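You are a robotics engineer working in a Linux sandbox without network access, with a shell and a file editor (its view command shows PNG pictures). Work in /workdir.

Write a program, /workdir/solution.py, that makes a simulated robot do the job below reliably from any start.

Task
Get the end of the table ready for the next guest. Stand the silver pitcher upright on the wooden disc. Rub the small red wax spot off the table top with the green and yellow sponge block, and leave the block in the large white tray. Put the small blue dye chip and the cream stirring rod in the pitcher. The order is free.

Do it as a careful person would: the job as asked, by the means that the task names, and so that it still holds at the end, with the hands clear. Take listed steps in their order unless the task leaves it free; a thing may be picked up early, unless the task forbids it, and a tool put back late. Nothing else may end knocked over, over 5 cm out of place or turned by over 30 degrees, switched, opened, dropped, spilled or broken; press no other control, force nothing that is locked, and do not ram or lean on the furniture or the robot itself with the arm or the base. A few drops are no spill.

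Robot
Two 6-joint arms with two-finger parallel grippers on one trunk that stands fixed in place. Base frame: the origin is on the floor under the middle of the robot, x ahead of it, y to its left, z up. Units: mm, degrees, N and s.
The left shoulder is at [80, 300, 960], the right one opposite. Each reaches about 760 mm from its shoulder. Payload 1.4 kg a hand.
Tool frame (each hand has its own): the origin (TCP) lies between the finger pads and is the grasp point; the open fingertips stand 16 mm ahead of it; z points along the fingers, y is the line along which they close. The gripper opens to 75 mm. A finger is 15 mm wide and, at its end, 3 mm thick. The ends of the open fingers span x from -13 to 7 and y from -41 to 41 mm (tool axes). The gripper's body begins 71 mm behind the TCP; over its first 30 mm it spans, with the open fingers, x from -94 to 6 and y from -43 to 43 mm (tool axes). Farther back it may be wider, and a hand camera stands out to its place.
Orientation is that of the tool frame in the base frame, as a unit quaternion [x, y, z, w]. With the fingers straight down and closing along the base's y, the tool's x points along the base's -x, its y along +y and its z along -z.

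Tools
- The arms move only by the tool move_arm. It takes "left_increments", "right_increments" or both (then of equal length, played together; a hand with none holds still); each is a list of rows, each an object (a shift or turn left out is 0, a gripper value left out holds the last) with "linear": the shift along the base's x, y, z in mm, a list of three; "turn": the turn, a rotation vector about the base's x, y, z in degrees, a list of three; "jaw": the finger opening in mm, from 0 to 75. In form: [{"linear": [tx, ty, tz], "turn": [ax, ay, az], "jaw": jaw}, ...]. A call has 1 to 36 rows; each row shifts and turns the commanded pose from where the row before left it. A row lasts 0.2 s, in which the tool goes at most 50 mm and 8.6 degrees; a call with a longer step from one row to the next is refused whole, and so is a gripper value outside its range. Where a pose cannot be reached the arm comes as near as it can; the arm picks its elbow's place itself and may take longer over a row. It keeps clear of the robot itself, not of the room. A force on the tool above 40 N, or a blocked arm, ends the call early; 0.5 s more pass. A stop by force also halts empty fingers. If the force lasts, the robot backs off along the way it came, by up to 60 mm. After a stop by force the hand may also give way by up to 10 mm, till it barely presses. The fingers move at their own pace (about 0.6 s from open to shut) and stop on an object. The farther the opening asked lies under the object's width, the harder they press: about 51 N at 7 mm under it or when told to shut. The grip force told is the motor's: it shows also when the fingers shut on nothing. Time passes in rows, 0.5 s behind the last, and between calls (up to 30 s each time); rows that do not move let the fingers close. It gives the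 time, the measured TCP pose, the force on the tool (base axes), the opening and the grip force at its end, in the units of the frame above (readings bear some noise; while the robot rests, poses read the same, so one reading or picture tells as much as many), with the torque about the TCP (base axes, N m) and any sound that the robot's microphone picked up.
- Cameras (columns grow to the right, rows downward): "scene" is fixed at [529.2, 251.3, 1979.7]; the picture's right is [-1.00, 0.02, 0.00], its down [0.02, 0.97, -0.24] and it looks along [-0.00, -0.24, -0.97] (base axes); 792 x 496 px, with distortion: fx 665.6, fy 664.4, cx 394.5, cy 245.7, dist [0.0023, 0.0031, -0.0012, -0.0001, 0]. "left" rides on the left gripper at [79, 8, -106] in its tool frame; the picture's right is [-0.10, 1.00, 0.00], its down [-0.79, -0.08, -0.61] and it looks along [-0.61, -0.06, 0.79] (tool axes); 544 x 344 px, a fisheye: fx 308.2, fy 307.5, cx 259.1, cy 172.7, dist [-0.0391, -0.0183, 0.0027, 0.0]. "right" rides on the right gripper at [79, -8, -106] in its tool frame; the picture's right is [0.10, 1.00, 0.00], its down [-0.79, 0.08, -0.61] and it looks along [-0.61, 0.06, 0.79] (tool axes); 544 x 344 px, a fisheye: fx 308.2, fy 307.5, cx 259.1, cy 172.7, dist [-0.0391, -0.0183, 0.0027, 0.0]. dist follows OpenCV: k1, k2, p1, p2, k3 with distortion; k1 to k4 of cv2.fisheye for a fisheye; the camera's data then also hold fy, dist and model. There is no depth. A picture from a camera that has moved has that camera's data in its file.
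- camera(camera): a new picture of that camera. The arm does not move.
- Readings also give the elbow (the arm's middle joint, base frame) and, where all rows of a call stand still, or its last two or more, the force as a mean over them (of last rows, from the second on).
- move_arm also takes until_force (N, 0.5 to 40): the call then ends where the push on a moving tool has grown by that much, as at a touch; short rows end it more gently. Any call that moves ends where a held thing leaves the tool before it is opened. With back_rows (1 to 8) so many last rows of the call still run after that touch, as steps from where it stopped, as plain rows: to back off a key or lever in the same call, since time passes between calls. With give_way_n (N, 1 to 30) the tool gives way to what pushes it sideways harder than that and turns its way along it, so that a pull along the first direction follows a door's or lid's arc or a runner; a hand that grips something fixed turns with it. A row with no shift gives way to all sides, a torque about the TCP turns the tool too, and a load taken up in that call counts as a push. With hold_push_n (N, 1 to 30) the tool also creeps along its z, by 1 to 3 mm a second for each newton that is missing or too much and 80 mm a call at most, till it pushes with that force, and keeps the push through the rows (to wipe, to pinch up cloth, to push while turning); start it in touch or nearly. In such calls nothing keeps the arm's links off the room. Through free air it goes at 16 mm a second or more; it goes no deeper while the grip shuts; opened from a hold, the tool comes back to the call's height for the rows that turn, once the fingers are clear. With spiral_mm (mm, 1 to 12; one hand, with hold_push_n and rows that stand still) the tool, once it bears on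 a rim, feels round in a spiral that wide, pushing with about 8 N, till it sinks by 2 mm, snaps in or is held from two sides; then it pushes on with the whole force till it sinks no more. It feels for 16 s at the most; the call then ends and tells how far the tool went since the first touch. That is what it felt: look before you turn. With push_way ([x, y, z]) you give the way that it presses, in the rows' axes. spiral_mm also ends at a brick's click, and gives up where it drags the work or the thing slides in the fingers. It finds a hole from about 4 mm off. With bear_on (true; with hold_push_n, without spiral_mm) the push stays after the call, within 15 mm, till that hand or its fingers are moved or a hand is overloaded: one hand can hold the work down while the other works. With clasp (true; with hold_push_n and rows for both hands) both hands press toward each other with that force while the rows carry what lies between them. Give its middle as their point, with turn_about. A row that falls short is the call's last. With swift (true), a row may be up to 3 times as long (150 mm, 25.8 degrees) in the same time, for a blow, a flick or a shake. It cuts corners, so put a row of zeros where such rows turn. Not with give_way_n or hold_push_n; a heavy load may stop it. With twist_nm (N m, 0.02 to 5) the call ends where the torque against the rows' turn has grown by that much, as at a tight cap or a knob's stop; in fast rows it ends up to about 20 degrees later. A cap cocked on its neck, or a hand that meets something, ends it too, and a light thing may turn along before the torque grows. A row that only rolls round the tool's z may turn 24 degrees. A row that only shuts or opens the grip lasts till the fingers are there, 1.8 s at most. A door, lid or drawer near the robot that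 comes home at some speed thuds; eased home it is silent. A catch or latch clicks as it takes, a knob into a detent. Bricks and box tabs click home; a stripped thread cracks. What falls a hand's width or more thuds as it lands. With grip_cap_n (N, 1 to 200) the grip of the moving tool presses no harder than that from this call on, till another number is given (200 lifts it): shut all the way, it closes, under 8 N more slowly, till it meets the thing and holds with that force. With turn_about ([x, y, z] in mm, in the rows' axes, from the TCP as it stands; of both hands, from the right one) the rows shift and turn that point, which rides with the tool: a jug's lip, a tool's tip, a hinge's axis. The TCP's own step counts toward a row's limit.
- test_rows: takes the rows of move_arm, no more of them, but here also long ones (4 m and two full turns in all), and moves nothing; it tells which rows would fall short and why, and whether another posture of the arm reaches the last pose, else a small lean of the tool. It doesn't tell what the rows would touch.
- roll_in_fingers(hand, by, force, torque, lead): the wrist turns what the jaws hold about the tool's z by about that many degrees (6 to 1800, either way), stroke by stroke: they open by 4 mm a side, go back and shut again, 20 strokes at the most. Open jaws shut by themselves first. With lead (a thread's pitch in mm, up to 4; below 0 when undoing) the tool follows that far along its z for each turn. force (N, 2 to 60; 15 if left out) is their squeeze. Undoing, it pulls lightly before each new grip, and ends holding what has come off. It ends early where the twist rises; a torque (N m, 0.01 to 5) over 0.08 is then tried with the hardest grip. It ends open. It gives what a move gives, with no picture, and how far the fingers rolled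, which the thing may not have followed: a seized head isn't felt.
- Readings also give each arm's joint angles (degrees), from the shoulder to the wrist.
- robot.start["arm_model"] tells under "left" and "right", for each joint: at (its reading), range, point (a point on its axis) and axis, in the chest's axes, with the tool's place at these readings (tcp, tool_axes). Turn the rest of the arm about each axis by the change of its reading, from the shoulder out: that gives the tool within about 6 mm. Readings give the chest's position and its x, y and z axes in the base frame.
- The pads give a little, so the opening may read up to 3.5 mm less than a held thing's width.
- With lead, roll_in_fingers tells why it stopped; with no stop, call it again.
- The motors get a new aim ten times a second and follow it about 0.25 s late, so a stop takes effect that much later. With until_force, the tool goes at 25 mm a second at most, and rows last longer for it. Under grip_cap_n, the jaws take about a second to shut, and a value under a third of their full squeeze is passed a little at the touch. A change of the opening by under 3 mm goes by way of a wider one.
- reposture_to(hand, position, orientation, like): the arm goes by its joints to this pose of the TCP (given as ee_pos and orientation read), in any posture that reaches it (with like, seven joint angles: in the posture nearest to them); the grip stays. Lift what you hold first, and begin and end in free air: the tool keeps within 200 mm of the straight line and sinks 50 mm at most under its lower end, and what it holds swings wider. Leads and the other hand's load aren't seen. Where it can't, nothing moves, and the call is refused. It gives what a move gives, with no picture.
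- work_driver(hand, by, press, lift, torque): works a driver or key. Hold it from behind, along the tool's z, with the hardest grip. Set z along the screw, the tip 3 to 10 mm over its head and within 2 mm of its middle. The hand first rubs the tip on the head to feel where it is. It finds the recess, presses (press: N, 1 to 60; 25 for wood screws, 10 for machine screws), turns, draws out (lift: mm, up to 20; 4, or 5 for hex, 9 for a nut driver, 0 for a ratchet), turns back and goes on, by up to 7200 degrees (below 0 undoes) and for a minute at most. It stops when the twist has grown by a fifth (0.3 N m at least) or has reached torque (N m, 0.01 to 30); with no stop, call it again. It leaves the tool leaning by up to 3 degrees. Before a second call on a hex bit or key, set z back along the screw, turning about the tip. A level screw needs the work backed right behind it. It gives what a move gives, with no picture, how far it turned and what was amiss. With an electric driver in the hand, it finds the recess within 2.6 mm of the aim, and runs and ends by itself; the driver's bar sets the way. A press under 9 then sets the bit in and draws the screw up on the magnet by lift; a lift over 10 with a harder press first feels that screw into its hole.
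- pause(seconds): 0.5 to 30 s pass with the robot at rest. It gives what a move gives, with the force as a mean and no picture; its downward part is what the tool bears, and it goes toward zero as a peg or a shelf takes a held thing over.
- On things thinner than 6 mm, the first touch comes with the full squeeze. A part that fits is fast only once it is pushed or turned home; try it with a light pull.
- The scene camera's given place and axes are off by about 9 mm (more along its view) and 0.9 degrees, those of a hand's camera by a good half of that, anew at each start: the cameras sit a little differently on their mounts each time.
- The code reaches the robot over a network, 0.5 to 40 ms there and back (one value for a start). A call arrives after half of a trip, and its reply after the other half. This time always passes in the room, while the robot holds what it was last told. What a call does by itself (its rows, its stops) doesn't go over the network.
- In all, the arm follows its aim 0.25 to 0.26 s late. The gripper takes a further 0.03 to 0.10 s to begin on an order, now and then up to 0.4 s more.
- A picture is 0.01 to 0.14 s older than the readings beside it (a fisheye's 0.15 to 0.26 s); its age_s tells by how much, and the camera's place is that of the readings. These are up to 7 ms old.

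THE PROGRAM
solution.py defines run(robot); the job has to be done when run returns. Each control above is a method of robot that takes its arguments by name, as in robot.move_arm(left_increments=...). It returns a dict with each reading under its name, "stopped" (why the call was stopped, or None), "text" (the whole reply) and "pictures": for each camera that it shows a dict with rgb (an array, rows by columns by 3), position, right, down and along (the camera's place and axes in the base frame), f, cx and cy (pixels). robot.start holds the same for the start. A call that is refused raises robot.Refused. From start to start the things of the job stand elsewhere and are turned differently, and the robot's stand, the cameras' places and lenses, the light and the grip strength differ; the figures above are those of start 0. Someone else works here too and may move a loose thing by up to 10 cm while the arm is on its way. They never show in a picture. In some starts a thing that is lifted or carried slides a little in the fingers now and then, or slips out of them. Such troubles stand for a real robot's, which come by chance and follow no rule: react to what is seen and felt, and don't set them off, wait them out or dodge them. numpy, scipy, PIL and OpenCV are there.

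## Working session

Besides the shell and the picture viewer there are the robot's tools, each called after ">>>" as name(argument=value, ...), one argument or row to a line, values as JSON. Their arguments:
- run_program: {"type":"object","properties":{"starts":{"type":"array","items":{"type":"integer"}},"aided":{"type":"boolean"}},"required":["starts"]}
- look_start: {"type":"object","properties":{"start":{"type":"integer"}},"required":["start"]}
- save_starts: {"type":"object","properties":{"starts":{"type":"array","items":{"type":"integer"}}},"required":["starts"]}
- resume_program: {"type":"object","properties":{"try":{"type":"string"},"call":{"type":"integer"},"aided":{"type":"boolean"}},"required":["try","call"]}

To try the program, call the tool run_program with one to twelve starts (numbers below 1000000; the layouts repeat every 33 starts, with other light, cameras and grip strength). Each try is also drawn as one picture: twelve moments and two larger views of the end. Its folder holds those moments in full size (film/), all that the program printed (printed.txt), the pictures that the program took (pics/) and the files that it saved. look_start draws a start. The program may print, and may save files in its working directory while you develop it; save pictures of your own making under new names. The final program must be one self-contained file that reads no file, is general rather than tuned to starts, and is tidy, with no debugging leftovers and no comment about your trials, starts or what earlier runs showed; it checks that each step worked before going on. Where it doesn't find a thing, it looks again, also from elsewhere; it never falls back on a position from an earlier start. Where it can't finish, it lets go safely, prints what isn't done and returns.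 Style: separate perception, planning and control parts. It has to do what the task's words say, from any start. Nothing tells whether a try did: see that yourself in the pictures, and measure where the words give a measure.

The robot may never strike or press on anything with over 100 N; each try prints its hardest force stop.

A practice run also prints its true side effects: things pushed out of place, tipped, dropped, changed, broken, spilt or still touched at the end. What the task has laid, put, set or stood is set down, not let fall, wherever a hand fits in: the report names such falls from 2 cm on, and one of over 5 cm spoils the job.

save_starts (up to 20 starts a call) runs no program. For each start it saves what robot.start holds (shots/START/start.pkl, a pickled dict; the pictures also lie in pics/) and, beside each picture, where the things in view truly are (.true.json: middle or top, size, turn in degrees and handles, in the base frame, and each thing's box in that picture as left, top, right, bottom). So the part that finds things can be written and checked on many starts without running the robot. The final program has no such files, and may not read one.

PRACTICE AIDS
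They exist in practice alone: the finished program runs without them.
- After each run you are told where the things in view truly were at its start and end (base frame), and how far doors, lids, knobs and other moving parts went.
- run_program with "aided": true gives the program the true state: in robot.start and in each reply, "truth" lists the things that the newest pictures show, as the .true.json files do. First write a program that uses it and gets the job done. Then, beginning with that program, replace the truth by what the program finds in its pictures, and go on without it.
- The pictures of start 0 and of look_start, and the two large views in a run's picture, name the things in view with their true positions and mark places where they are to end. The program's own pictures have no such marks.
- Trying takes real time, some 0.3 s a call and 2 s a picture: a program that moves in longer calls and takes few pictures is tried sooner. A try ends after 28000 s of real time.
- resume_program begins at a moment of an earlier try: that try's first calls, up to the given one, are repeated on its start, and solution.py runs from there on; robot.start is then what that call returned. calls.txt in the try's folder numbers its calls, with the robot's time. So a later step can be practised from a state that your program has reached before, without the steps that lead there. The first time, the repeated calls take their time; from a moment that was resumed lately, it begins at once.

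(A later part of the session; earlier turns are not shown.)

```bash
cd /workdir; grep -v "NOTE None" runs/029_start42028/full.txt | cut -c1-200 | sed -n 30,125p
```

```text
  21 #70 t135 right tabl 2/3 tray 37/43 rod 2/6 spon 7/8 pitc 48/71 | pit(-11,1,-0)tilt 0/0 dis(-11,-0,-0) tra(-10,2,-0) chi(-11,-0,0) rod(-12,0,0) spo(-11,-2,-0) jar(-10,2,0)
     held pitcher 5.4 59.5 [ 0.5  3.7 -4.4 -0.   1.3 -0.3]
  22 #71 t135 scene tabl 70/70 tray 71/71 disc 37/37 chip 16/16 rod 45/47 spon 35/35 pitc 38/48 | pit(-10,-1,-1)tilt 1/0 dis(-11,-0,-0) tra(-10,2,-0) chi(-11,-0,0) rod(-12,0,0) spo(-10,-1,-0) jar(-10,
     held pitcher 5.4 59.5 [-0.2  3.6 -5.  -0.4  0.4  0.5]
  23 #79 t150 scene tabl 73/74 tray 70/71 disc 37/37 chip 16/16 rod 45/47 spon 35/35 pitc 41/60 | pit(-8,-2,-0) dis(-13,-1,-0) tra(-12,1,-0) chi(-13,-1,0) rod(-14,0,0) spo(-12,-1,-0)
   after: pit(-8,-2,-0) dis(-13,-1,-0) tra(-12,1,-0) chi(-13,-1,0) rod(-14,0,0) spo(-12,-1,-0) inside set() wax 0 
STEP #79 t150 sponge>tray 1.9 r/45
  24 #82 t158 right tabl 38/49 tray 19/21 disc 16/26 chip 34/34 rod 27/53 spon 36/38 pitc 15/18 | pit(-7,-2,-0) dis(-13,0,-0) tra(-11,2,0) chi(-12,-0,1) rod(-13,0,0) spo(-12,-2,-0)
  25 #83 t158 scene tabl 72/73 tray 70/71 disc 37/37 chip 16/16 rod 44/47 spon 35/35 pitc 41/60 | pit(-6,-2,-0) dis(-13,0,-0) tra(-11,2,0) chi(-12,-0,1) rod(-13,0,0) spo(-12,-1,-0)
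  26 #85 t160 right tabl 30/48 tray 18/25 disc 16/25 chip 14/14 rod 37/51 spon 41/44 pitc 4/8 | pit(-6,-2,-0) dis(-13,0,-0) tra(-11,2,0) chi(-12,-0,1) rod(-13,0,0) spo(-12,-2,-0)
  27 #86 t160 scene tabl 68/69 tray 70/71 disc 37/37 chip 16/16 rod 43/47 spon 31/32 pitc 41/60 | pit(-6,-2,-0) dis(-13,0,-0) tra(-11,2,0) chi(-13,-0,1) rod(-13,-0,0) spo(-12,-2,-0)
     grip err [-0.3 -1.4  0. ] 0.3 force [-3.5 -0.9 -0.8]
  28 #92 t178 right tabl 28/29 disc 28/29 chip 6/6 spon 1/44 | pit(-6,-2,-0) dis(-13,0,-0) tra(-11,2,0) chi(-13,-0,1) rod(-13,-0,0) spo(-12,-1,-2)tilt 23/None jar(-11,1,0)
     held sponge 29.3 7.1 [0. 0. 0. 0. 0. 0.]
  29 #93 t178 scene tabl 66/66 tray 66/67 disc 37/37 chip 16/16 rod 42/47 pitc 31/44 spon 12/22 | pit(-7,-2,-0) dis(-13,0,-0) tra(-11,2,0) chi(-13,-0,1) rod(-13,0,0) spo(-12,-1,-2)tilt 23/None jar(-11
     held sponge 29.3 7.1 [0. 0. 0. 0. 0. 0.]
  30 #95 t183 right tabl 10/14 tray 48/50 disc 25/25 spon 5/45 | pit(-7,-2,-0) dis(-13,-0,-0) tra(-11,1,0) chi(-13,-0,1) rod(-13,0,0) spo(-11,-0,1)tilt 10/None jar(-11,1,0)
     held sponge 29.3 7.4 [0. 0. 0. 0. 0. 0.]
  31 #96 t183 scene tabl 66/66 tray 60/65 disc 37/37 chip 16/16 rod 43/47 pitc 39/53 spon 13/20 | pit(-7,-2,-0) dis(-13,-0,-0) tra(-11,1,0) chi(-13,-0,1) rod(-14,0,0) spo(-11,-0,1)tilt 10/None jar(-11
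     held sponge 29.3 7.4 [0. 0. 0. 0. 0. 0.]
  32 #107 t202 scene tabl 73/74 tray 71/72 disc 37/37 chip 16/16 rod 44/47 pitc 41/60 spon 34/34 | pit(-7,-3,-0) dis(-13,-1,-0) tra(-12,1,0) chi(-13,-1,1) rod(-14,-0,0) spo(-11,-0,0)
   after: pit(-7,-3,-0) dis(-13,-1,-0) tra(-12,1,0) chi(-13,-1,1) rod(-14,-0,0) spo(-11,-0,0) inside set() wax 0 
STEP #107 t202 chip>pitcher 1.4 r/45
  33 #110 t223 right tabl 33/38 tray 30/30 disc 24/29 chip 37/37 rod 17/21 | pit(-7,-3,-0) dis(-13,-1,-0) tra(-12,0,0) chi(-13,-1,1) rod(-13,-0,0) spo(-11,-0,0) jar(-12,-1,-0)
  34 #111 t223 scene tabl 65/66 tray 70/72 disc 37/37 chip 16/16 rod 45/47 pitc 36/53 spon 34/34 | pit(-7,-3,-0) dis(-13,-1,-0) tra(-12,0,0) chi(-13,-1,1) rod(-14,-0,0) spo(-11,-0,0) jar(-12,-1,-0)
  35 #113 t225 right tabl 23/30 tray 28/33 disc 28/28 chip 37/37 | pit(-7,-3,-0) dis(-13,-1,-1) tra(-12,1,0) chi(-13,-1,1) rod(-14,-0,0) spo(-11,-0,0) jar(-12,-0,0)
  36 #114 t225 scene tabl 67/68 tray 70/72 disc 37/37 chip 16/16 rod 44/47 pitc 36/54 spon 34/34 | pit(-7,-3,-0) dis(-13,-1,-1) tra(-12,1,0) chi(-13,-1,1) rod(-14,-0,0) spo(-11,-0,0) jar(-12,-1,0)
     grip err [-0.4 -1.   0.5] 0.1 force [-6.9 -2.8 -2. ]
  37 #124 t244 right tabl 40/45 tray 16/18 disc 27/29 rod 43/48 chip 0/20 | pit(-7,-3,-0) dis(-13,-1,-1) tra(-12,1,0) chi(-15,-7,-2) rod(-13,-0,0) spo(-11,-0,0) jar(-12,-0,0)
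     held chip 17.1 27.5 [0. 0. 0. 0. 0. 0.]
  38 #125 t244 scene tabl 69/70 tray 71/72 disc 37/37 rod 45/47 pitc 14/23 spon 34/34 | pit(-7,-3,-0) dis(-13,-1,-1) tra(-12,1,0) chi(-15,-7,-2) rod(-14,-1,0) spo(-11,-0,0) jar(-12,-0,0)
     held chip 17.1 27.5 [0. 0. 0. 0. 0. 0.]
  39 #127 t248 right tabl 22/31 tray 20/20 disc 8/10 rod 18/46 pitc 38/65 spon 22/22 chip 0/20 | pit(-7,-3,-0) dis(-13,-1,-1) tra(-12,1,0) chi(-12,-8,1) rod(-13,-1,0) spo(-11,-1,0) jar(-12,-0,0)
     held chip 17.1 27.6 [0. 0. 0. 0. 0. 0.]
  40 #128 t248 scene tabl 73/73 tray 71/72 disc 37/37 rod 45/47 pitc 16/33 spon 34/34 | pit(-7,-3,-0) dis(-13,-1,-1) tra(-12,1,0) chi(-12,-8,1) rod(-14,-1,0) spo(-11,-0,0) jar(-12,-0,0)
     held chip 17.1 27.6 [0. 0. 0. 0. 0. 0.]
  41 #138 t265 right tabl 21/32 tray 21/21 disc 13/16 rod 22/46 pitc 43/72 spon 21/21 | pit(-7,-3,-0) dis(-13,-1,-1) tra(-12,1,0) rod(-14,-1,0) spo(-11,-1,0) jar(-12,-0,0)
  42 #140 t269 scene tabl 73/74 tray 71/72 disc 37/37 rod 44/47 pitc 40/60 spon 34/34 | pit(-7,-3,-0) dis(-13,-1,-1) tra(-12,1,0) rod(-14,-1,0) spo(-11,-0,0)
   after: pit(-7,-3,-0) dis(-13,-1,-1) tra(-12,1,0) rod(-14,-1,0) spo(-11,-0,0) inside set() wax 0 
STEP #140 t269 pitcher>disc 0.0 l/62H
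  43 #143 t279 left tabl 15/15 tray 24/30 disc 6/7 pitc 36/63 spon 7/7 | pit(-7,-3,-0) dis(-13,-1,-1) tra(-12,1,0) rod(-14,-0,0) spo(-12,-0,0)
  44 #144 t279 scene tabl 74/74 tray 71/72 disc 37/37 rod 43/47 pitc 41/60 spon 34/34 | pit(-7,-3,-0) dis(-13,-1,-1) tra(-12,1,0) rod(-14,-0,0) spo(-12,-0,0)
  45 #146 t282 left tabl 17/21 tray 17/29 pitc 67/80 spon 3/4 | pit(-18,3,-0) dis(-13,-1,-1) tra(-12,1,0) rod(-14,-0,0) spo(-12,-0,0)
  46 #147 t282 scene tabl 74/74 tray 71/72 disc 37/37 rod 44/47 pitc 35/60 spon 34/34 | pit(-16,2,-0) dis(-13,-1,-1) tra(-12,0,0) rod(-14,-0,0) spo(-12,-0,0)
     grip err [-0.4  1.4  0.5] 0.1 force [ 0.1 -0.7  1.3]
   #153 NOTE stopped in row 9 (left hand): the arm was blocked; the commanded pose is now the measured one 
With the pitcher: the left arm was stopped: stopped in row 9 (left hand): the arm was blocked; the commanded pose is now the measured one.
   RECOVER #153 the left arm was stopped: stopped in row 9 (left hand): the arm was blocked; the commanded pose is now the measured one
   #154 NOTE stopped in row 9 (left hand): the arm was blocked; the commanded pose is now the measured one 
In lifting the pitcher: the left arm was stopped: stopped in row 9 (left hand): the arm was blocked; the commanded pose is now the measured one.
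   #155 NOTE stopped in row 8 (left hand): the arm was blocked; the commanded pose is now the measured one 
In setting the pitcher down: the left arm was stopped: stopped in row 8 (left hand): the arm was blocked; the commanded pose is now the measured one.
   #156 NOTE stopped in row 9 (left hand): the arm was blocked; the commanded pose is now the measured one 
In lifting the pitcher: the left arm was stopped: stopped in row 9 (left hand): the arm was blocked; the commanded pose is now the measured one.
   #157 NOTE stopped in row 9 (left hand): the arm was blocked; the commanded pose is now the measured one 
In setting the pitcher down: the left arm was stopped: stopped in row 9 (left hand): the arm was blocked; the commanded pose is now the measured one.
   #158 NOTE stopped in row 9 (left hand): the arm was blocked; the commanded pose is now the measured one 
In lowering the pitcher: the left arm was stopped: stopped in row 9 (left hand): the arm was blocked; the commanded pose is now the measured one.
   #159 NOTE stopped in row 3 (left hand): the arm was blocked; the commanded pose is now the measured one 
In easing off: the left arm was stopped: stopped in row 3 (left hand): the arm was blocked; the commanded pose is now the measured one.
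  47 #163 t320 scene tabl 73/73 tray 69/71 disc 37/37 rod 44/47 spon 34/34 pitc 38/53 | pit(-10,1,-0) dis(-13,-1,-1) tra(-12,1,0) rod(-14,-0,0) spo(-12,-0,0)
   after: pit(-9,0,-0) dis(-13,-1,-1) tra(-12,1,0) rod(-14,-0,0) spo(-12,-0,0) inside set() wax 0 offdisc 392
STEP #163 t320 pitcher>disc 0.0 r/62H
  48 #166 t328 right tabl 12/13 tray 25/29 disc 13/13 spon 7/7 pitc 53/60 | pit(-10,-0,-0) dis(-13,-1,-1) tra(-13,1,0) rod(-14,-0,0) spo(-13,-0,-0)
  49 #167 t328 scene tabl 73/73 tray 70/71 disc 37/37 rod 43/47 spon 34/34 pitc 50/54 | pit(-10,0,-0) dis(-13,-1,-1) tra(-13,1,0) rod(-14,-0,0) spo(-13,-0,-0)
  50 #169 t330 right tabl 15/16 tray 20/29 spon 4/4 pitc 73/82 | pit(-11,0,-0) dis(-13,-1,-1) tra(-13,1,0) rod(-14,-0,0) spo(-13,0,-0)
  51 #170 t330 scene tabl 73/73 tray 70/71 disc 37/37 rod 43/47 spon 34/34 pitc 47/53 | pit(-10,1,-0) dis(-13,-1,-1) tra(-13,1,0) rod(-14,-0,0) spo(-13,0,-0)
     grip err [ 0.8 -0.5 -1.2] 0.3 force [-0.8 -0.6  1.4]
  52 #175 t338 right tabl 12/14 tray 23/31 spon 3/4 pitc 70/81 | pit(-12,2,-2)tilt 2/2 dis(-13,-1,-1) tra(-13,1,0) rod(-14,-0,0) spo(-13,0,-0)
     held pitcher 20.5 59.7 [ 1.3 -0.2 -0.8  0.   0.4 -0.1]
  53 #177 t343 right tabl 18/21 tray 16/26 disc 11/17 spon 16/16 pitc 64/80 | pit(-15,-5,-2)tilt 3/3 dis(-13,-1,-1) tra(-12,1,0) rod(-14,-0,0) spo(-13,-0,-0)
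     held pitcher 20.5 59.7 [ 1.5 -0.1 -0.9 -0.1  0.4 -0.2]
  54 #178 t343 scene tabl 74/76 tray 71/72 disc 37/37 rod 42/46 spon 34/34 pitc 30/32 | pit(-15,-5,-2)tilt 3/3 dis(-13,-1,-1) tra(-13,1,0) rod(-14,-0,0) spo(-13,-0,-0)
     held pitcher 20.5 59.7 [ 1.4 -0.4 -0.7 -0.1  0.6 -0.2]
  55 #180 t346 right tabl 14/15 tray 14/18 disc 14/18 pitc 68/81 | pit(-16,-2,-0)tilt 2/2 dis(-13,-1,-1) tra(-13,1,0) rod(-14,-1,0) spo(-13,-0,-0)
     held pitcher 20.5 59.9 [ 1.5 -0.4 -1.1 -0.1  0.3 -0.1]
  56 #181 t346 scene tabl 69/70 tray 72/72 disc 15/15 rod 19/23 spon 34/34 pitc 32/35 | pit(-14,-3,-1)tilt 3/2 dis(-13,-1,-1) tra(-13,1,0) rod(-14,-1,0) spo(-13,-0,-0)
     held pitcher 20.5 59.9 [ 0.8  0.2 -1.5 -0.4  0.2 -0.1]
  57 #189 t363 scene tabl 77/80 tray 72/72 rod 44/47 spon 34/34 pitc 42/59 | pit(-13,-2,-1) dis(-13,-1,-1) tra(-13,1,0) rod(-14,-1,0) spo(-13,-0,-0)
   after: pit(-13,-2,-1) dis(-13,-1,-1) tra(-13,1,0) rod(-14,-1,0) spo(-13,-0,-0) inside {'chip'} wax 0 offdisc 0
STEP #189 t363 rod>pitcher 0.9 l/0
  58 #192 t371 left tabl 41/42 rod 22/32 | pit(-13,-1,-1) dis(-13,-0,-1) tra(-13,1,0) rod(-14,0,0) spo(-13,1,-0)
  59 #193 t371 scene tabl 79/81 tray 72/72 rod 43/45 spon 34/34 pitc 42/59 | pit(-13,-1,-1) dis(-13,-0,-1) tra(-13,1,0) rod(-14,0,0) spo(-13,1,-0)
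  60 #195 t373 left tabl 17/45 rod 26/35 | pit(-13,-1,-1) dis(-13,-0,-1) tra(-14,1,0) rod(-15,0,0) spo(-13,1,-0)
  61 #196 t373 scene tabl 80/81 tray 72/72 rod 36/38 spon 34/34 pitc 42/59 | pit(-13,-1,-1) dis(-13,-0,-1) tra(-14,1,0) rod(-15,0,0) spo(-13,1,-0)
With the rod: the left hand does not get to its place.
   RECOVER #200 the left hand does not get to its place
  62 #205 t390 scene tabl 79/81 tray 71/72 rod 44/47 spon 34/34 pitc 42/59 | pit(-13,-1,-1) dis(-13,-0,-1) tra(-14,1,0) rod(-15,0,0) spo(-13,1,-0)
   after: pit(-13,-1,-1) dis(-13,-0,-1) tra(-14,1,0) rod(-15,0,0) spo(-13,1,-0) inside {'chip'} wax 0 
STEP #205 t390 rod>pitcher 1.4 l/49
  63 #208 t399 left tabl 12/68 tray 12/18 rod 25/46 pitc 30/47 | pit(-14,-1,-1) dis(-14,0,-1) tra(-14,1,0) rod(-15,1,0) spo(-13,1,-0)
  64 #209 t399 scene tabl 80/81 tray 72/72 rod 44/47 spon 34/34 pitc 41/59 | pit(-14,-1,-1) dis(-14,-0,-1) tra(-14,1,0) rod(-15,1,0) spo(-13,1,-0)
   NOTICED rod (['rod'], False) look 64 pit(-14,-1,-0) dis(-14,0,-1) tra(-14,2,0) rod(-19,16,0) spo(-13,1,-0)
With the rod: the rod has been moved.
   RECOVER #209 the rod has been moved
  65 #214 t410 scene tabl 80/81 tray 72/72 rod 35/47 spon 34/34 pitc 42/59 | pit(-14,-1,-0) dis(-14,0,-1) tra(-14,2,0) rod(-19,16,0) spo(-13,1,-0)
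```

```bash
cd /workdir; cat parts/p7_job.py
```

```text
# ======================================================================================
# The job
# ======================================================================================

THINGS = ("tray", "pitcher", "disc", "jar", "sponge", "chip", "rod")
MOST_STEPS, MOST_ALARMS = 26, 4
FARTHEST_MOVE = 150.0


class Moved(Trouble):
    """A thing is not where it was last seen."""


@contextmanager
def reporting(doing):
    """Lets the job go on after trouble in something that it can try anew, or do without."""
    try:
        yield
    except Trouble as trouble:
        print(f"In {doing}: {trouble}.")


def has_moved(thing, before, after):
    shift, angle = gap_between(before, after)
    return shift > 15 or thing in ("pitcher", "rod") and angle > 15


def parked(hand):
    return joints_for(hand, aimed_tool(hand, [300, 450 * SIDE[hand], 1100], 25))


class Job:
    """Looks, takes the step that the strategy chooses, and looks again, till nothing is left to do."""

    def __init__(self, robot):
        self.robot, self.world = robot, World(robot.start)
        self.arms = {hand: Arm(robot, self.world, hand) for hand in SIDE}
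        self.failures, self.alarms = [], 0

    def planner(self):
        return Strategy(self.world, self.failures)

    def run(self):
        """Tells what is left undone."""
        self.prepare()
        for _ in range(MOST_STEPS):
            step = self.planner().next_step()
            if not step.hand and self.planner().undone():
                self.look_around(self.unseen)
                step = self.planner().next_step()
            if not step.hand:
                break
            self.attempt(step)
        step = self.planner().tray_back(last=True)
        if step.hand:
            self.attempt(step)
        return self.planner().undone()

    def attempt(self, step):
        try:
            self.carry_out(step)
            self.alarms = 0
        except Trouble as trouble:
            print(f"With the {step.thing}: {trouble}.")
            if isinstance(trouble, Moved):
                self.alarms += 1
            else:
                self.failures.append(step)
            self.recover(step.hand)
        self.park(step.hand)
        self.survey()

    # ---- looking

    def view(self, camera):
        """A new picture, placed by the present estimate."""
        return self.world.view(camera, self.robot.camera(camera=camera)["pictures"][camera])

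    def look(self, camera):
        """A new picture that has refined the estimate."""
        return self.world.track(self.view(camera))

    def prepare(self):
        """Gets the arms out of the scene camera's way, finds the things, and matches each arm with them."""
        world = self.world
        for hand in SIDE:
            world.fit_mount(hand, self.robot.start["pictures"][hand])
            with reporting("raising the arms"):
                self.unfold(hand)
        for _ in range(3):
            view = self.view("scene")
            if world.search(view, "table"):
                break
        else:
            raise Trouble("the table is not to be seen")
        for thing in THINGS:
            world.search(view, thing)
        world.check_wax(world.track(view))
        for hand in SIDE:
            self.park(hand)
        for hand in SIDE:
            for posture in self.planner().lookouts(hand)[:2]:
                with reporting("looking around"):
                    self.arms[hand].travel(posture)
                    self.look(hand)
            self.park(hand)
        self.survey()

    def survey(self):
        """Finds every thing anew with the scene camera, and what it does not show with the hands' cameras."""
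        world, view = self.world, self.look("scene")
        for thing in THINGS:
            gone = not world.locate(view, thing) and world.is_absent(view, thing)
            if gone and thing not in ("tray", "disc", *world.holders):
                world.forget(thing)
        world.check_wax(view)
        self.look_around(self.missing)
        if world.tray_home is None and "tray" in world.anchors:
            world.tray_home = inverse(world.pose("table")) @ world.pose("tray")

    def missing(self):
        things = [thing for thing in THINGS if thing not in self.world.anchors and thing != "jar"]
        return things + ["wax"] * (self.world.spot is None)

    def unseen(self):
        """What is missing, and what has been dealt with but not seen since."""
        world = self.world
        inside = [thing for thing in world.riding_with("pitcher") if thing not in world.seen_inside]
        return self.missing() + inside + ["wax"] * world.rubbed_unseen

    def look_around(self, sought):
        """Looks from one side after another, for as long as sought names any things."""
        world = self.world
        for hand in SIDE:
            for posture in self.planner().lookouts(hand):
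                if not sought():
                    break
                with reporting("looking around"):
                    self.arms[hand].travel(posture)
                for camera in (hand, "scene"):
                    view = self.look(camera)
                    for thing in sought():
                        if thing == "wax":
                            world.check_wax(view)
                        else:
                            world.locate(view, thing)
            self.park(hand)

    def notice_moves(self, hand, target):
        """Looks with a hand's camera and the scene's, and follows what has been moved.

        Tells which things have moved, and whether the target seems gone without showing elsewhere."""
        def seems_gone(name):
            return any(world.is_absent(view, name) for view in (near, far)) and \
                not any(world.is_present(view, name) for view in (near, far))

        world, before = self.world, self.world.poses()
        near, far = self.look(hand), self.look("scene")
        standing_free = [thing for thing in THINGS if thing in before and thing not in world.holders]
        if target in standing_free and world.held(hand) != "pitcher":
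            world.refit(near, target)
        lost = [thing for thing in standing_free
                if seems_gone(thing) and not any(world.search(view, thing, FARTHEST_MOVE) for view in (far, near))]
        moved = [thing for thing in standing_free if has_moved(thing, before[thing], world.pose(thing))]
        shaded = world.held(hand) and not world.is_absent(far, target)
        return moved, target in lost and not shaded

    def confirm(self, hand, thing):
        """Makes sure that a thing is still in its place, and that nothing has been put in the way to it."""
        moved, lost = self.notice_moves(hand, thing)
        if moved and self.alarms < MOST_ALARMS:
            raise Moved(f"the {moved[0]} has been moved")
        if lost and self.alarms < MOST_ALARMS / 2:
            raise Moved(f"the {thing} does not show in its place")

    # ---- handling

    def unfold(self, hand):
        """Parks a hand before any thing is known.

        Before it rises it draws away from its own base if it is folded against it, and aside if it hangs low."""
        world, arm, tool = self.world, self.arms[hand], self.world.tool(hand)
        if own_gap(world.joints[hand]) < 0:
            arm.move(shifted(tool, 55 * unit((tool[:3, 3] - arm_base(hand)) * [1, 1, 0])))
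        elif place(tool, PALM)[:, 2].min() < TABLE_Z:
            arm.move(shifted(tool, [0, 60 * SIDE[hand], 0]))
        rise = arm.line_to(shifted(world.tool(hand), max(TABLE_Z + 90 - tool[2, 3], 0) * UP))
        arm.follow(np.vstack([rise[leeway(rise) > 2], parked(hand)]), QUICK)

    def park(self, hand):
        """Takes an empty hand out of the way; if that fails, it draws clear, looks, and tries again."""
        for _ in range(4):
            with reporting("drawing back"):
                if np.abs(self.world.joints[hand] - parked(hand)).max() > 4:
                    self.arms[hand].travel(parked(hand))
                return
            self.draw_clear(hand)
            self.look("scene")
        raise Trouble(f"the {hand} arm cannot be drawn back")

    def carry_out(self, step):
        self.approach(step)
        if step.thing == "tray":
            self.slide_tray(step)
            return
        self.pick_up(step)
        if len(step.stations) > 1:
            self.wipe(step.hand)
        self.put_down(step.hand, step.stations[-1])

    def approach(self, step):
        """Brings the open fingers around a thing, looking twice on the way."""
        def target(back):
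            return world.pose(thing) @ step.grip @ frame((0, 0, -back))

        world, thing, hand, arm = self.world, step.thing, step.hand, self.arms[step.hand]
        arm.set_jaws(HOLDS[thing].before)
        arm.travel(self.planner().viewpoint(hand, target(0)))
        self.confirm(hand, thing)
        arm.travel(world.joints_to(hand, target(STAND_OFF)))
        self.confirm(hand, thing)
        arm.arrive(target(STAND_OFF / 2), within=2.5)
        arm.arrive(target(0), within=2)

    def pick_up(self, step):
        world, thing, hand = self.world, step.thing, step.hand
        arm, hold = self.arms[hand], HOLDS[thing]
        if not hold.widths[0] < arm.set_jaws(0, hold.squeeze) < hold.widths[1]:
            raise Trouble("the grip missed")
        lifted = self.planner().lifted(hand, thing, step.tip) @ step.grip
        world.put(thing, world.pose(thing), IN_HAND_SIGMA.get(thing, resting(3, 3)), hand)
        world.lifts[thing] += 1
        if thing == "pitcher":
            arm.exert(9.81 * MASSES["pitcher"] * UP, world.anchors["pitcher"][:3] @ [0, 0, 50, 1])
        arm.move(lifted, GENTLE, within=5)
        if world.is_tracked(thing):
            self.look(hand)

    def tool_for(self, hand, station, pose):
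        """The tool's pose that brings its load to a pose of a station."""
        world = self.world
        grip = np.eye(4) if station.of_tool else inverse(world.pose(world.held(hand))) @ world.tool(hand)
        return world.pose(station.base) @ pose @ grip

    def bring(self, hand, station):
        """Brings a hand's load to the entry of the best goal, also if it slides or things are moved meanwhile."""
        world, arm, choice = self.world, self.arms[hand], None
        for short in [130] * (station.base != "table") + [0] * 4:
            choice = self.planner().goal_for_load(hand, station, choice)
            if choice is None:
                raise Trouble("no place for it is in reach")
            entry, goal = station.entries[choice], station.goals[choice]
            arm.travel(world.joints_to(hand, self.tool_for(hand, station, entry)), short)
            moved, lost = self.notice_moves(hand, station.base)
            if lost and not self.alarms:
                raise Moved(f"the {station.base} does not show in its place")
            shift, angle = gap_between(world.tool(hand), self.tool_for(hand, station, entry))
            if not short and not moved and shift < 25 and angle < 12:
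                arm.arrive(self.tool_for(hand, station, entry), within=2.5)
                return entry, goal
        raise Trouble("things do not stay in their places")

    def put_down(self, hand, station):
        world, arm, thing = self.world, self.arms[hand], self.world.held(hand)
        entry, goal = self.bring(hand, station)
        arm.move(self.tool_for(hand, station, between(entry, goal, [0.7])[0]), GENTLE, within=2.5)
        arm.move(self.tool_for(hand, station, goal), GENTLE, learn=0)
        arm.relax()
        arm.set_jaws(max(HOLDS[thing].after, world.opening(hand) + 8))
        if station.of_tool:
            world.put(thing, world.pose("pitcher"), resting(3, 3), "pitcher")
            arm.move(self.tool_for(hand, station, entry), GENTLE)
        else:
            holder = "pitcher" if station.base == "pitcher" else None
            world.put(thing, world.pose(station.base) @ goal, resting(6, 6), holder)
            arm.move(world.tool(hand) @ BACKED_OFF, GENTLE)
        if station.base == "pitcher":
            view = self.look(hand)
            for inside in world.riding_with("pitcher"):
                world.search_pitcher(view, inside)

    def wipe(self, hand):
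        """Presses the sponge on the wax and rubs in circles."""
        world, arm = self.world, self.arms[hand]
        station = self.planner().wax_station()
        down = self.tool_for(hand, station, self.bring(hand, station)[1])
        on_wax = shifted(world.pose("sponge"), down[:3, 3] - world.tool(hand)[:3, 3])
        room = self.planner().room_around("sponge", on_wax)
        arm.move(down, GENTLE, learn=0)
        arm.exert(-5 * UP)
        turns = np.radians(np.arange(0, 1801, 30))
        radii = np.clip(room - 10, 6, 26) * np.minimum(1, np.minimum(0.4 + turns / 25, np.minimum(turns, turns[::-1])))
        strokes = np.stack([radii * np.cos(turns), radii * np.sin(turns), 0 * turns], 1)
        arm.follow(world.joints_to(hand, frame(down[:3, 3] + strokes, down[:3, :3])), STEADY, learn=0)
        world.rubbings, world.rubbed_unseen = world.rubbings + 1, True
        arm.relax()
        arm.move(shifted(down, 30 * UP))

    def slide_tray(self, step):
        """Slides the tray over the table, with its wall loose between the fingers."""
        world, hand, arm, station = self.world, step.hand, self.arms[step.hand], step.stations[0]
        arm.set_jaws(straddling_opening(step.grip), HOLDS["tray"].squeeze)
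        planner, start = self.planner(), world.tool(hand)
        grip = inverse(world.pose("tray")) @ start
        world.slides += 1
        arm.exert((0, 0, 0))
        try:
            arm.move(world.pose("table") @ station.goals[step.choices[0]] @ grip, GENTLE, within=15, learn=0.7)
        finally:
            poses = planner.imagine("tray", planner.slid(start, world.tool(hand))).poses
            for thing in set(planner.load("tray")) - set(world.holders):
                world.put(thing, poses[thing], resting(12, 5))
        arm.relax()
        arm.set_jaws(HOLDS["tray"].after)
        arm.move(world.tool(hand) @ BACKED_OFF, GENTLE)

    # ---- after trouble

    def recover(self, hand):
        """Sets down what a hand still holds, and draws the hand clear."""
        world, arm, thing = self.world, self.arms[hand], self.world.held(hand)
        for as_it_hangs in (False, True) if thing == "pitcher" else (False,):
            if world.held(hand) and not arm.has_lost_its_load():
                with reporting(f"setting the {thing} down"):
                    self.set_aside(hand, as_it_hangs)
                    return
        if world.held(hand):
            self.release(hand)
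        self.draw_clear(hand)

    def set_aside(self, hand, as_it_hangs):
        world, thing = self.world, self.world.held(hand)
        with reporting(f"lifting the {thing}"):
            self.arms[hand].move(shifted(world.tool(hand), 15 * UP), GENTLE)
        if self.arms[hand].has_lost_its_load():
            raise Trouble("it is no longer in the fingers")
        station = self.planner().table_station(thing)
        self.put_down(hand, self.planner().as_it_hangs(hand, station) if as_it_hangs else station)
        world.let_go(thing, resting(20, 20) if as_it_hangs else resting(6, 6))

    def release(self, hand):
        """Lowers a load on the spot if it is still in the fingers, and takes it to stand there."""
        world, arm, thing = self.world, self.arms[hand], self.world.held(hand)
        if not arm.has_lost_its_load():
            lowest = place(world.pose(thing), BODIES[thing][:, :3])[:, 2].min()
            height = lowest - world.support_z(world.pose(thing)[:3, 3])
            with reporting(f"lowering the {thing}"):
                arm.move(shifted(world.tool(hand), -height * UP), GENTLE)
        world.let_go(thing, resting(20, 20))

    def draw_clear(self, hand):
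        """Eases off, opens the fingers, and takes them a short way from whatever is near."""
        arm = self.arms[hand]
        with reporting("easing off"):
            arm.relax()
        with reporting("opening the fingers"):
            arm.set_jaws(max(self.world.opening(hand) + 16, 42))
        with reporting("drawing clear"):
            arm.move(self.planner().way_out(hand), GENTLE)


def run(robot):
    job = Job(robot)
    try:
        undone = job.run()
    except Trouble as trouble:
        undone = [str(trouble)] + (job.planner().undone() if "table" in job.world.anchors else [])
    print("Not done: " + "; ".join(undone) + "." if undone else "The job is done.")
```

```bash
cd /workdir; cat parts/p6_arms.py; cat dev/lg.py dev/jl.py dev/ov.py
```

```text
# ======================================================================================
# Control: moving an arm
# ======================================================================================

class Trouble(Exception):
    """A step did not go as planned."""


class Stalled(Trouble):
    """The arm was stopped as blocked, though it presses on nothing."""


# The longest row, in mm and degrees, at each pace.
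LONGEST, QUICK, STEADY, GENTLE = (45.0, 8.0), (32.0, 7.0), (16.0, 4.0), (7.0, 2.0)
MOST_ROWS = 36

# The joints' stiffness in N m a degree, and how many degrees friction lets them trail.
STIFFNESS = np.radians([80, 80, 80, 10, 10, 10])
STICTION = np.array([0.16, 0.58, 0.5, 0.38, 0.33, 0.27])


def steps_between(start, end, pace):
    """The poses after each row of a straight move."""
    shift, angle = gap_between(start, end)
    return between(start, end, np.linspace(0, 1, int(max(shift / pace[0], angle / pace[1])) + 2))[1:]


class Arm:
    """One arm.  Its joints are soft, so they are aimed beyond where they should be by what friction and
    the load take, and by a bounded trim that is learnt from where they come to rest."""

    def __init__(self, robot, world, hand):
        self.robot, self.world, self.hand = robot, world, hand
        self.aim, self.wanted = world.told[hand], world.joints[hand]
        self.lead, self.trim, self.load_trim = np.zeros(6), np.zeros(6), None
        self.force, self.lever = np.zeros(3), np.zeros(3)

    def send(self, aims, jaw=None, **options):
        """Aims the tool at some poses in turn, then sets the fingers if an opening is given, and lets all settle."""
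        poses = [self.aim]
        for aim in aims:
            poses += list(steps_between(poses[-1], aim, LONGEST))
        rows = [{"linear": (b - a)[:3, 3].tolist(), "turn": to_rotvec(b[:3, :3] @ a[:3, :3].T).tolist()}
                for a, b in zip(poses, poses[1:])]
        rows += [{}, {}] if jaw is None else [{"jaw": min(float(jaw), FULL_OPENING)}, {}, {}]
        try:
            for first in range(0, len(rows), MOST_ROWS):
                self.play(rows[first:first + MOST_ROWS], poses[min(first + MOST_ROWS, len(poses) - 1)], options)
                if jaw is None and self.has_lost_its_load():
                    raise Trouble(f"the {self.world.held(self.hand)} has slipped out of the fingers")
        except Trouble:
            self.wanted, self.lead = self.world.joints[self.hand], np.zeros(6)
            raise

    def play(self, rows, aim, options):
        """One call of the robot, whose rows end at an aim; if it ends early, the aim stays with the tool."""
        try:
            reply = self.robot.move_arm(**{self.hand + "_increments": rows}, **options)
        except self.robot.Refused as refusal:
            raise Trouble(f"a move was refused: {refusal}")
        self.world.read(reply)
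        if reply["stopped"]:
            self.aim = self.world.told[self.hand]
            stalled = "blocked" in reply["stopped"] and np.linalg.norm(self.world.force(self.hand)) < 8
            raise (Stalled if stalled else Trouble)(f"the {self.hand} arm was stopped: {reply['stopped']}")
        if "out of reach" in reply["text"]:
            self.aim = self.aim_for(self.world.joints[self.hand])
            raise Trouble(f"the {self.hand} arm cannot go that way")
        self.aim = aim

    def has_lost_its_load(self):
        load = self.world.held(self.hand)
        return load is not None and self.world.opening(self.hand) < HOLDS[load].widths[0]

    def aim_for(self, joints):
        """The pose that the tool must be told for the joints to stand at some readings."""
        tool, points, axes = arm_chain(self.hand, joints)
        torque = (np.cross(place(tool, self.lever[None]) - points, self.force / 1000) * axes).sum(-1)
        aimed = joints + self.lead + self.trim + torque / STIFFNESS + (0 if self.load_trim is None else self.load_trim)
        lowest = np.maximum(JOINT_LOW, [-180, -180, STRAIGHT_ELBOW + 6, -180, -180, -180])
        return tool_pose(self.hand, np.clip(aimed, lowest, JOINT_HIGH))

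    def paced(self, postures, pace):
        """A posture for each row of a move through some postures, easing in and out."""
        corners = np.vstack([self.wanted, postures])
        if np.isnan(corners).any():
            raise Trouble(f"a pose is out of the {self.hand} arm's reach")
        dense = np.vstack([corners[:1]] + [np.linspace(a, b, int(np.abs(b - a).max() * 3) + 2)[1:]
                                           for a, b in zip(corners, corners[1:])])
        poses = tool_pose(self.hand, dense)
        shift, angle = gap_between(poses[:-1], poses[1:])
        spent = np.append(0, np.cumsum(np.maximum(shift / pace[0], angle / pace[1]) + 1e-9))
        count = int(spent[-1] + 1.8)
        steps = np.minimum(np.minimum(np.arange(1, count + 1), np.arange(count, 0, -1)) / 2, 1)
        return np.stack([np.interp(np.cumsum(steps) * spent[-1] / steps.sum(), spent, column) for column in dense.T], 1)

    def follow(self, postures, pace, learn=0.4):
        """Moves through postures and comes to rest; a share of the error that is left goes into the trim.

        A new load is first taken up on the spot."""
        aims, paced = [], self.paced(postures, pace)
        if gap_between(self.aim, self.aim_for(self.wanted))[0] > 28:
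            self.send(self.easing_off())
        for joints in paced:
            self.lead = np.clip(self.lead + 4 * (joints - self.wanted), -STICTION, STICTION)
            self.wanted = joints
            aims.append(self.aim_for(joints))
        self.send(aims)
        error = learn * (self.wanted - self.world.joints[self.hand])
        if self.load_trim is None:
            self.trim = np.clip(self.trim + error, -2, 2)
        else:
            self.load_trim = np.clip(self.load_trim + error, -4, 4)
        self.wanted = self.world.joints[self.hand]

    def line_to(self, target):
        """The postures on a straight move of the tool."""
        tool = self.world.tool(self.hand)
        joints = self.world.joints_to(self.hand, np.vstack([tool[None], steps_between(tool, target, (10, 2.5))]))
        return joints[1:] + np.nan_to_num(self.world.joints[self.hand] - joints[0])

    def move(self, target, pace=STEADY, within=None, learn=0.4):
        """Moves the tool in a straight line, and then corrects its place till it is within so many mm."""
        self.follow(self.line_to(target), pace, learn)
        for _ in range(3 if within else 0):
            shift, angle = gap_between(self.world.tool(self.hand), target)
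            if shift < within and angle < 1.2:
                break
            with suppress(Stalled):
                self.follow(self.line_to(target), GENTLE, learn=0.6)

    def arrive(self, target, within):
        """Moves the tool gently to a place that it must not miss."""
        self.move(target, GENTLE, within)
        if gap_between(self.world.tool(self.hand), target)[0] > within + 8:
            raise Trouble(f"the {self.hand} hand does not get to its place")

    def travel(self, goal, short=0.0):
        """Goes by a free way to a posture, or stops so many mm short of it."""
        world, hand = self.world, self.hand
        space = Space(world, hand, without=world.riding_with(hand))
        route = None if np.isnan(goal).any() else space.route(self.wanted, goal)
        if route is None:
            raise Trouble(f"the {hand} arm has no free way")
        beyond = np.flatnonzero(gap_between(tool_pose(hand, route), tool_pose(hand, goal))[0] >= short)
        if len(beyond):
            self.follow(route[:beyond[-1] + 1], QUICK if world.held(hand) is None else STEADY)

    def exert(self, force, lever=(0, 0, 0)):
        """From now on the tool pushes with a force, which acts at a point of its frame."""
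        self.force, self.lever, self.load_trim = np.array(force, float), np.array(lever, float), np.zeros(6)

    def easing_off(self):
        """Aims that take away what was aimed beyond the joints' friction, so that they do not creep on."""
        self.lead = np.zeros(6)
        return steps_between(self.aim, self.aim_for(self.wanted), GENTLE)

    def relax(self):
        """Eases off till the tool pushes on nothing."""
        self.force, self.load_trim = np.zeros(3), None
        self.send(self.easing_off())
        self.wanted = self.world.joints[self.hand]

    def set_jaws(self, opening, squeeze=200):
        """Opens or shuts the fingers, and tells the opening that they came to."""
        self.send(self.easing_off(), opening, grip_cap_n=squeeze)
        return self.world.opening(self.hand)
from dbg import *
L=pickle.load(open(f'/workdir/runs/{sys.argv[1]}/log.pkl','rb'))
for e in L:
    if int(sys.argv[2])<=e['n']<=int(sys.argv[3]):
        r=e['rep'];h=e['h'];print(e['n'],h[0],'t%.1f'%r['clock'],'rows',e['rows'],e['first'].get('jaw',''),'pos',np.array(r[h+'_ee_pos']),'aim',e['aim'][:3,3],'F',r[h+'_force'],'op',r[h+'_opening'],r[h+'_finger_force'],'lean %.1f'%(180-tilt_of(frame(axes=Rotation.from_quat(r[h+'_orientation']).as_matrix()))),r['stopped'] or '')
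from dbg import *
L=pickle.load(open(f'/workdir/runs/{sys.argv[1]}/log.pkl','rb'))
for e in L:
    if int(sys.argv[2])<=e['n']<=int(sys.argv[3]):
        r=e['rep'];h=e['h'];print(e['n'],h[0],'rows',e['rows'],'q',np.delete(r[h+'_joint angles'],2),'wanted',e['wanted'],'aim before',joints_for(h,e['aim']),'trim',e['trim'],r['stopped'] and 'STOP')
import sys,glob,cv2,numpy as np
d=sys.argv[1];ims=[]
for k in sys.argv[2:]:
    f=glob.glob(f'/workdir/runs/{d}/o{int(k):03d}_*.jpg')[0];im=cv2.imread(f);im=cv2.resize(im,(816,516),interpolation=cv2.INTER_AREA);cv2.putText(im,k,(5,25),0,.8,(0,255,255),2);ims.append(im)
while len(ims)%2: ims.append(0*ims[0])
cv2.imwrite('/workdir/view/t.png',np.vstack([np.hstack(ims[i:i+2]) for i in range(0,len(ims),2)]))
```

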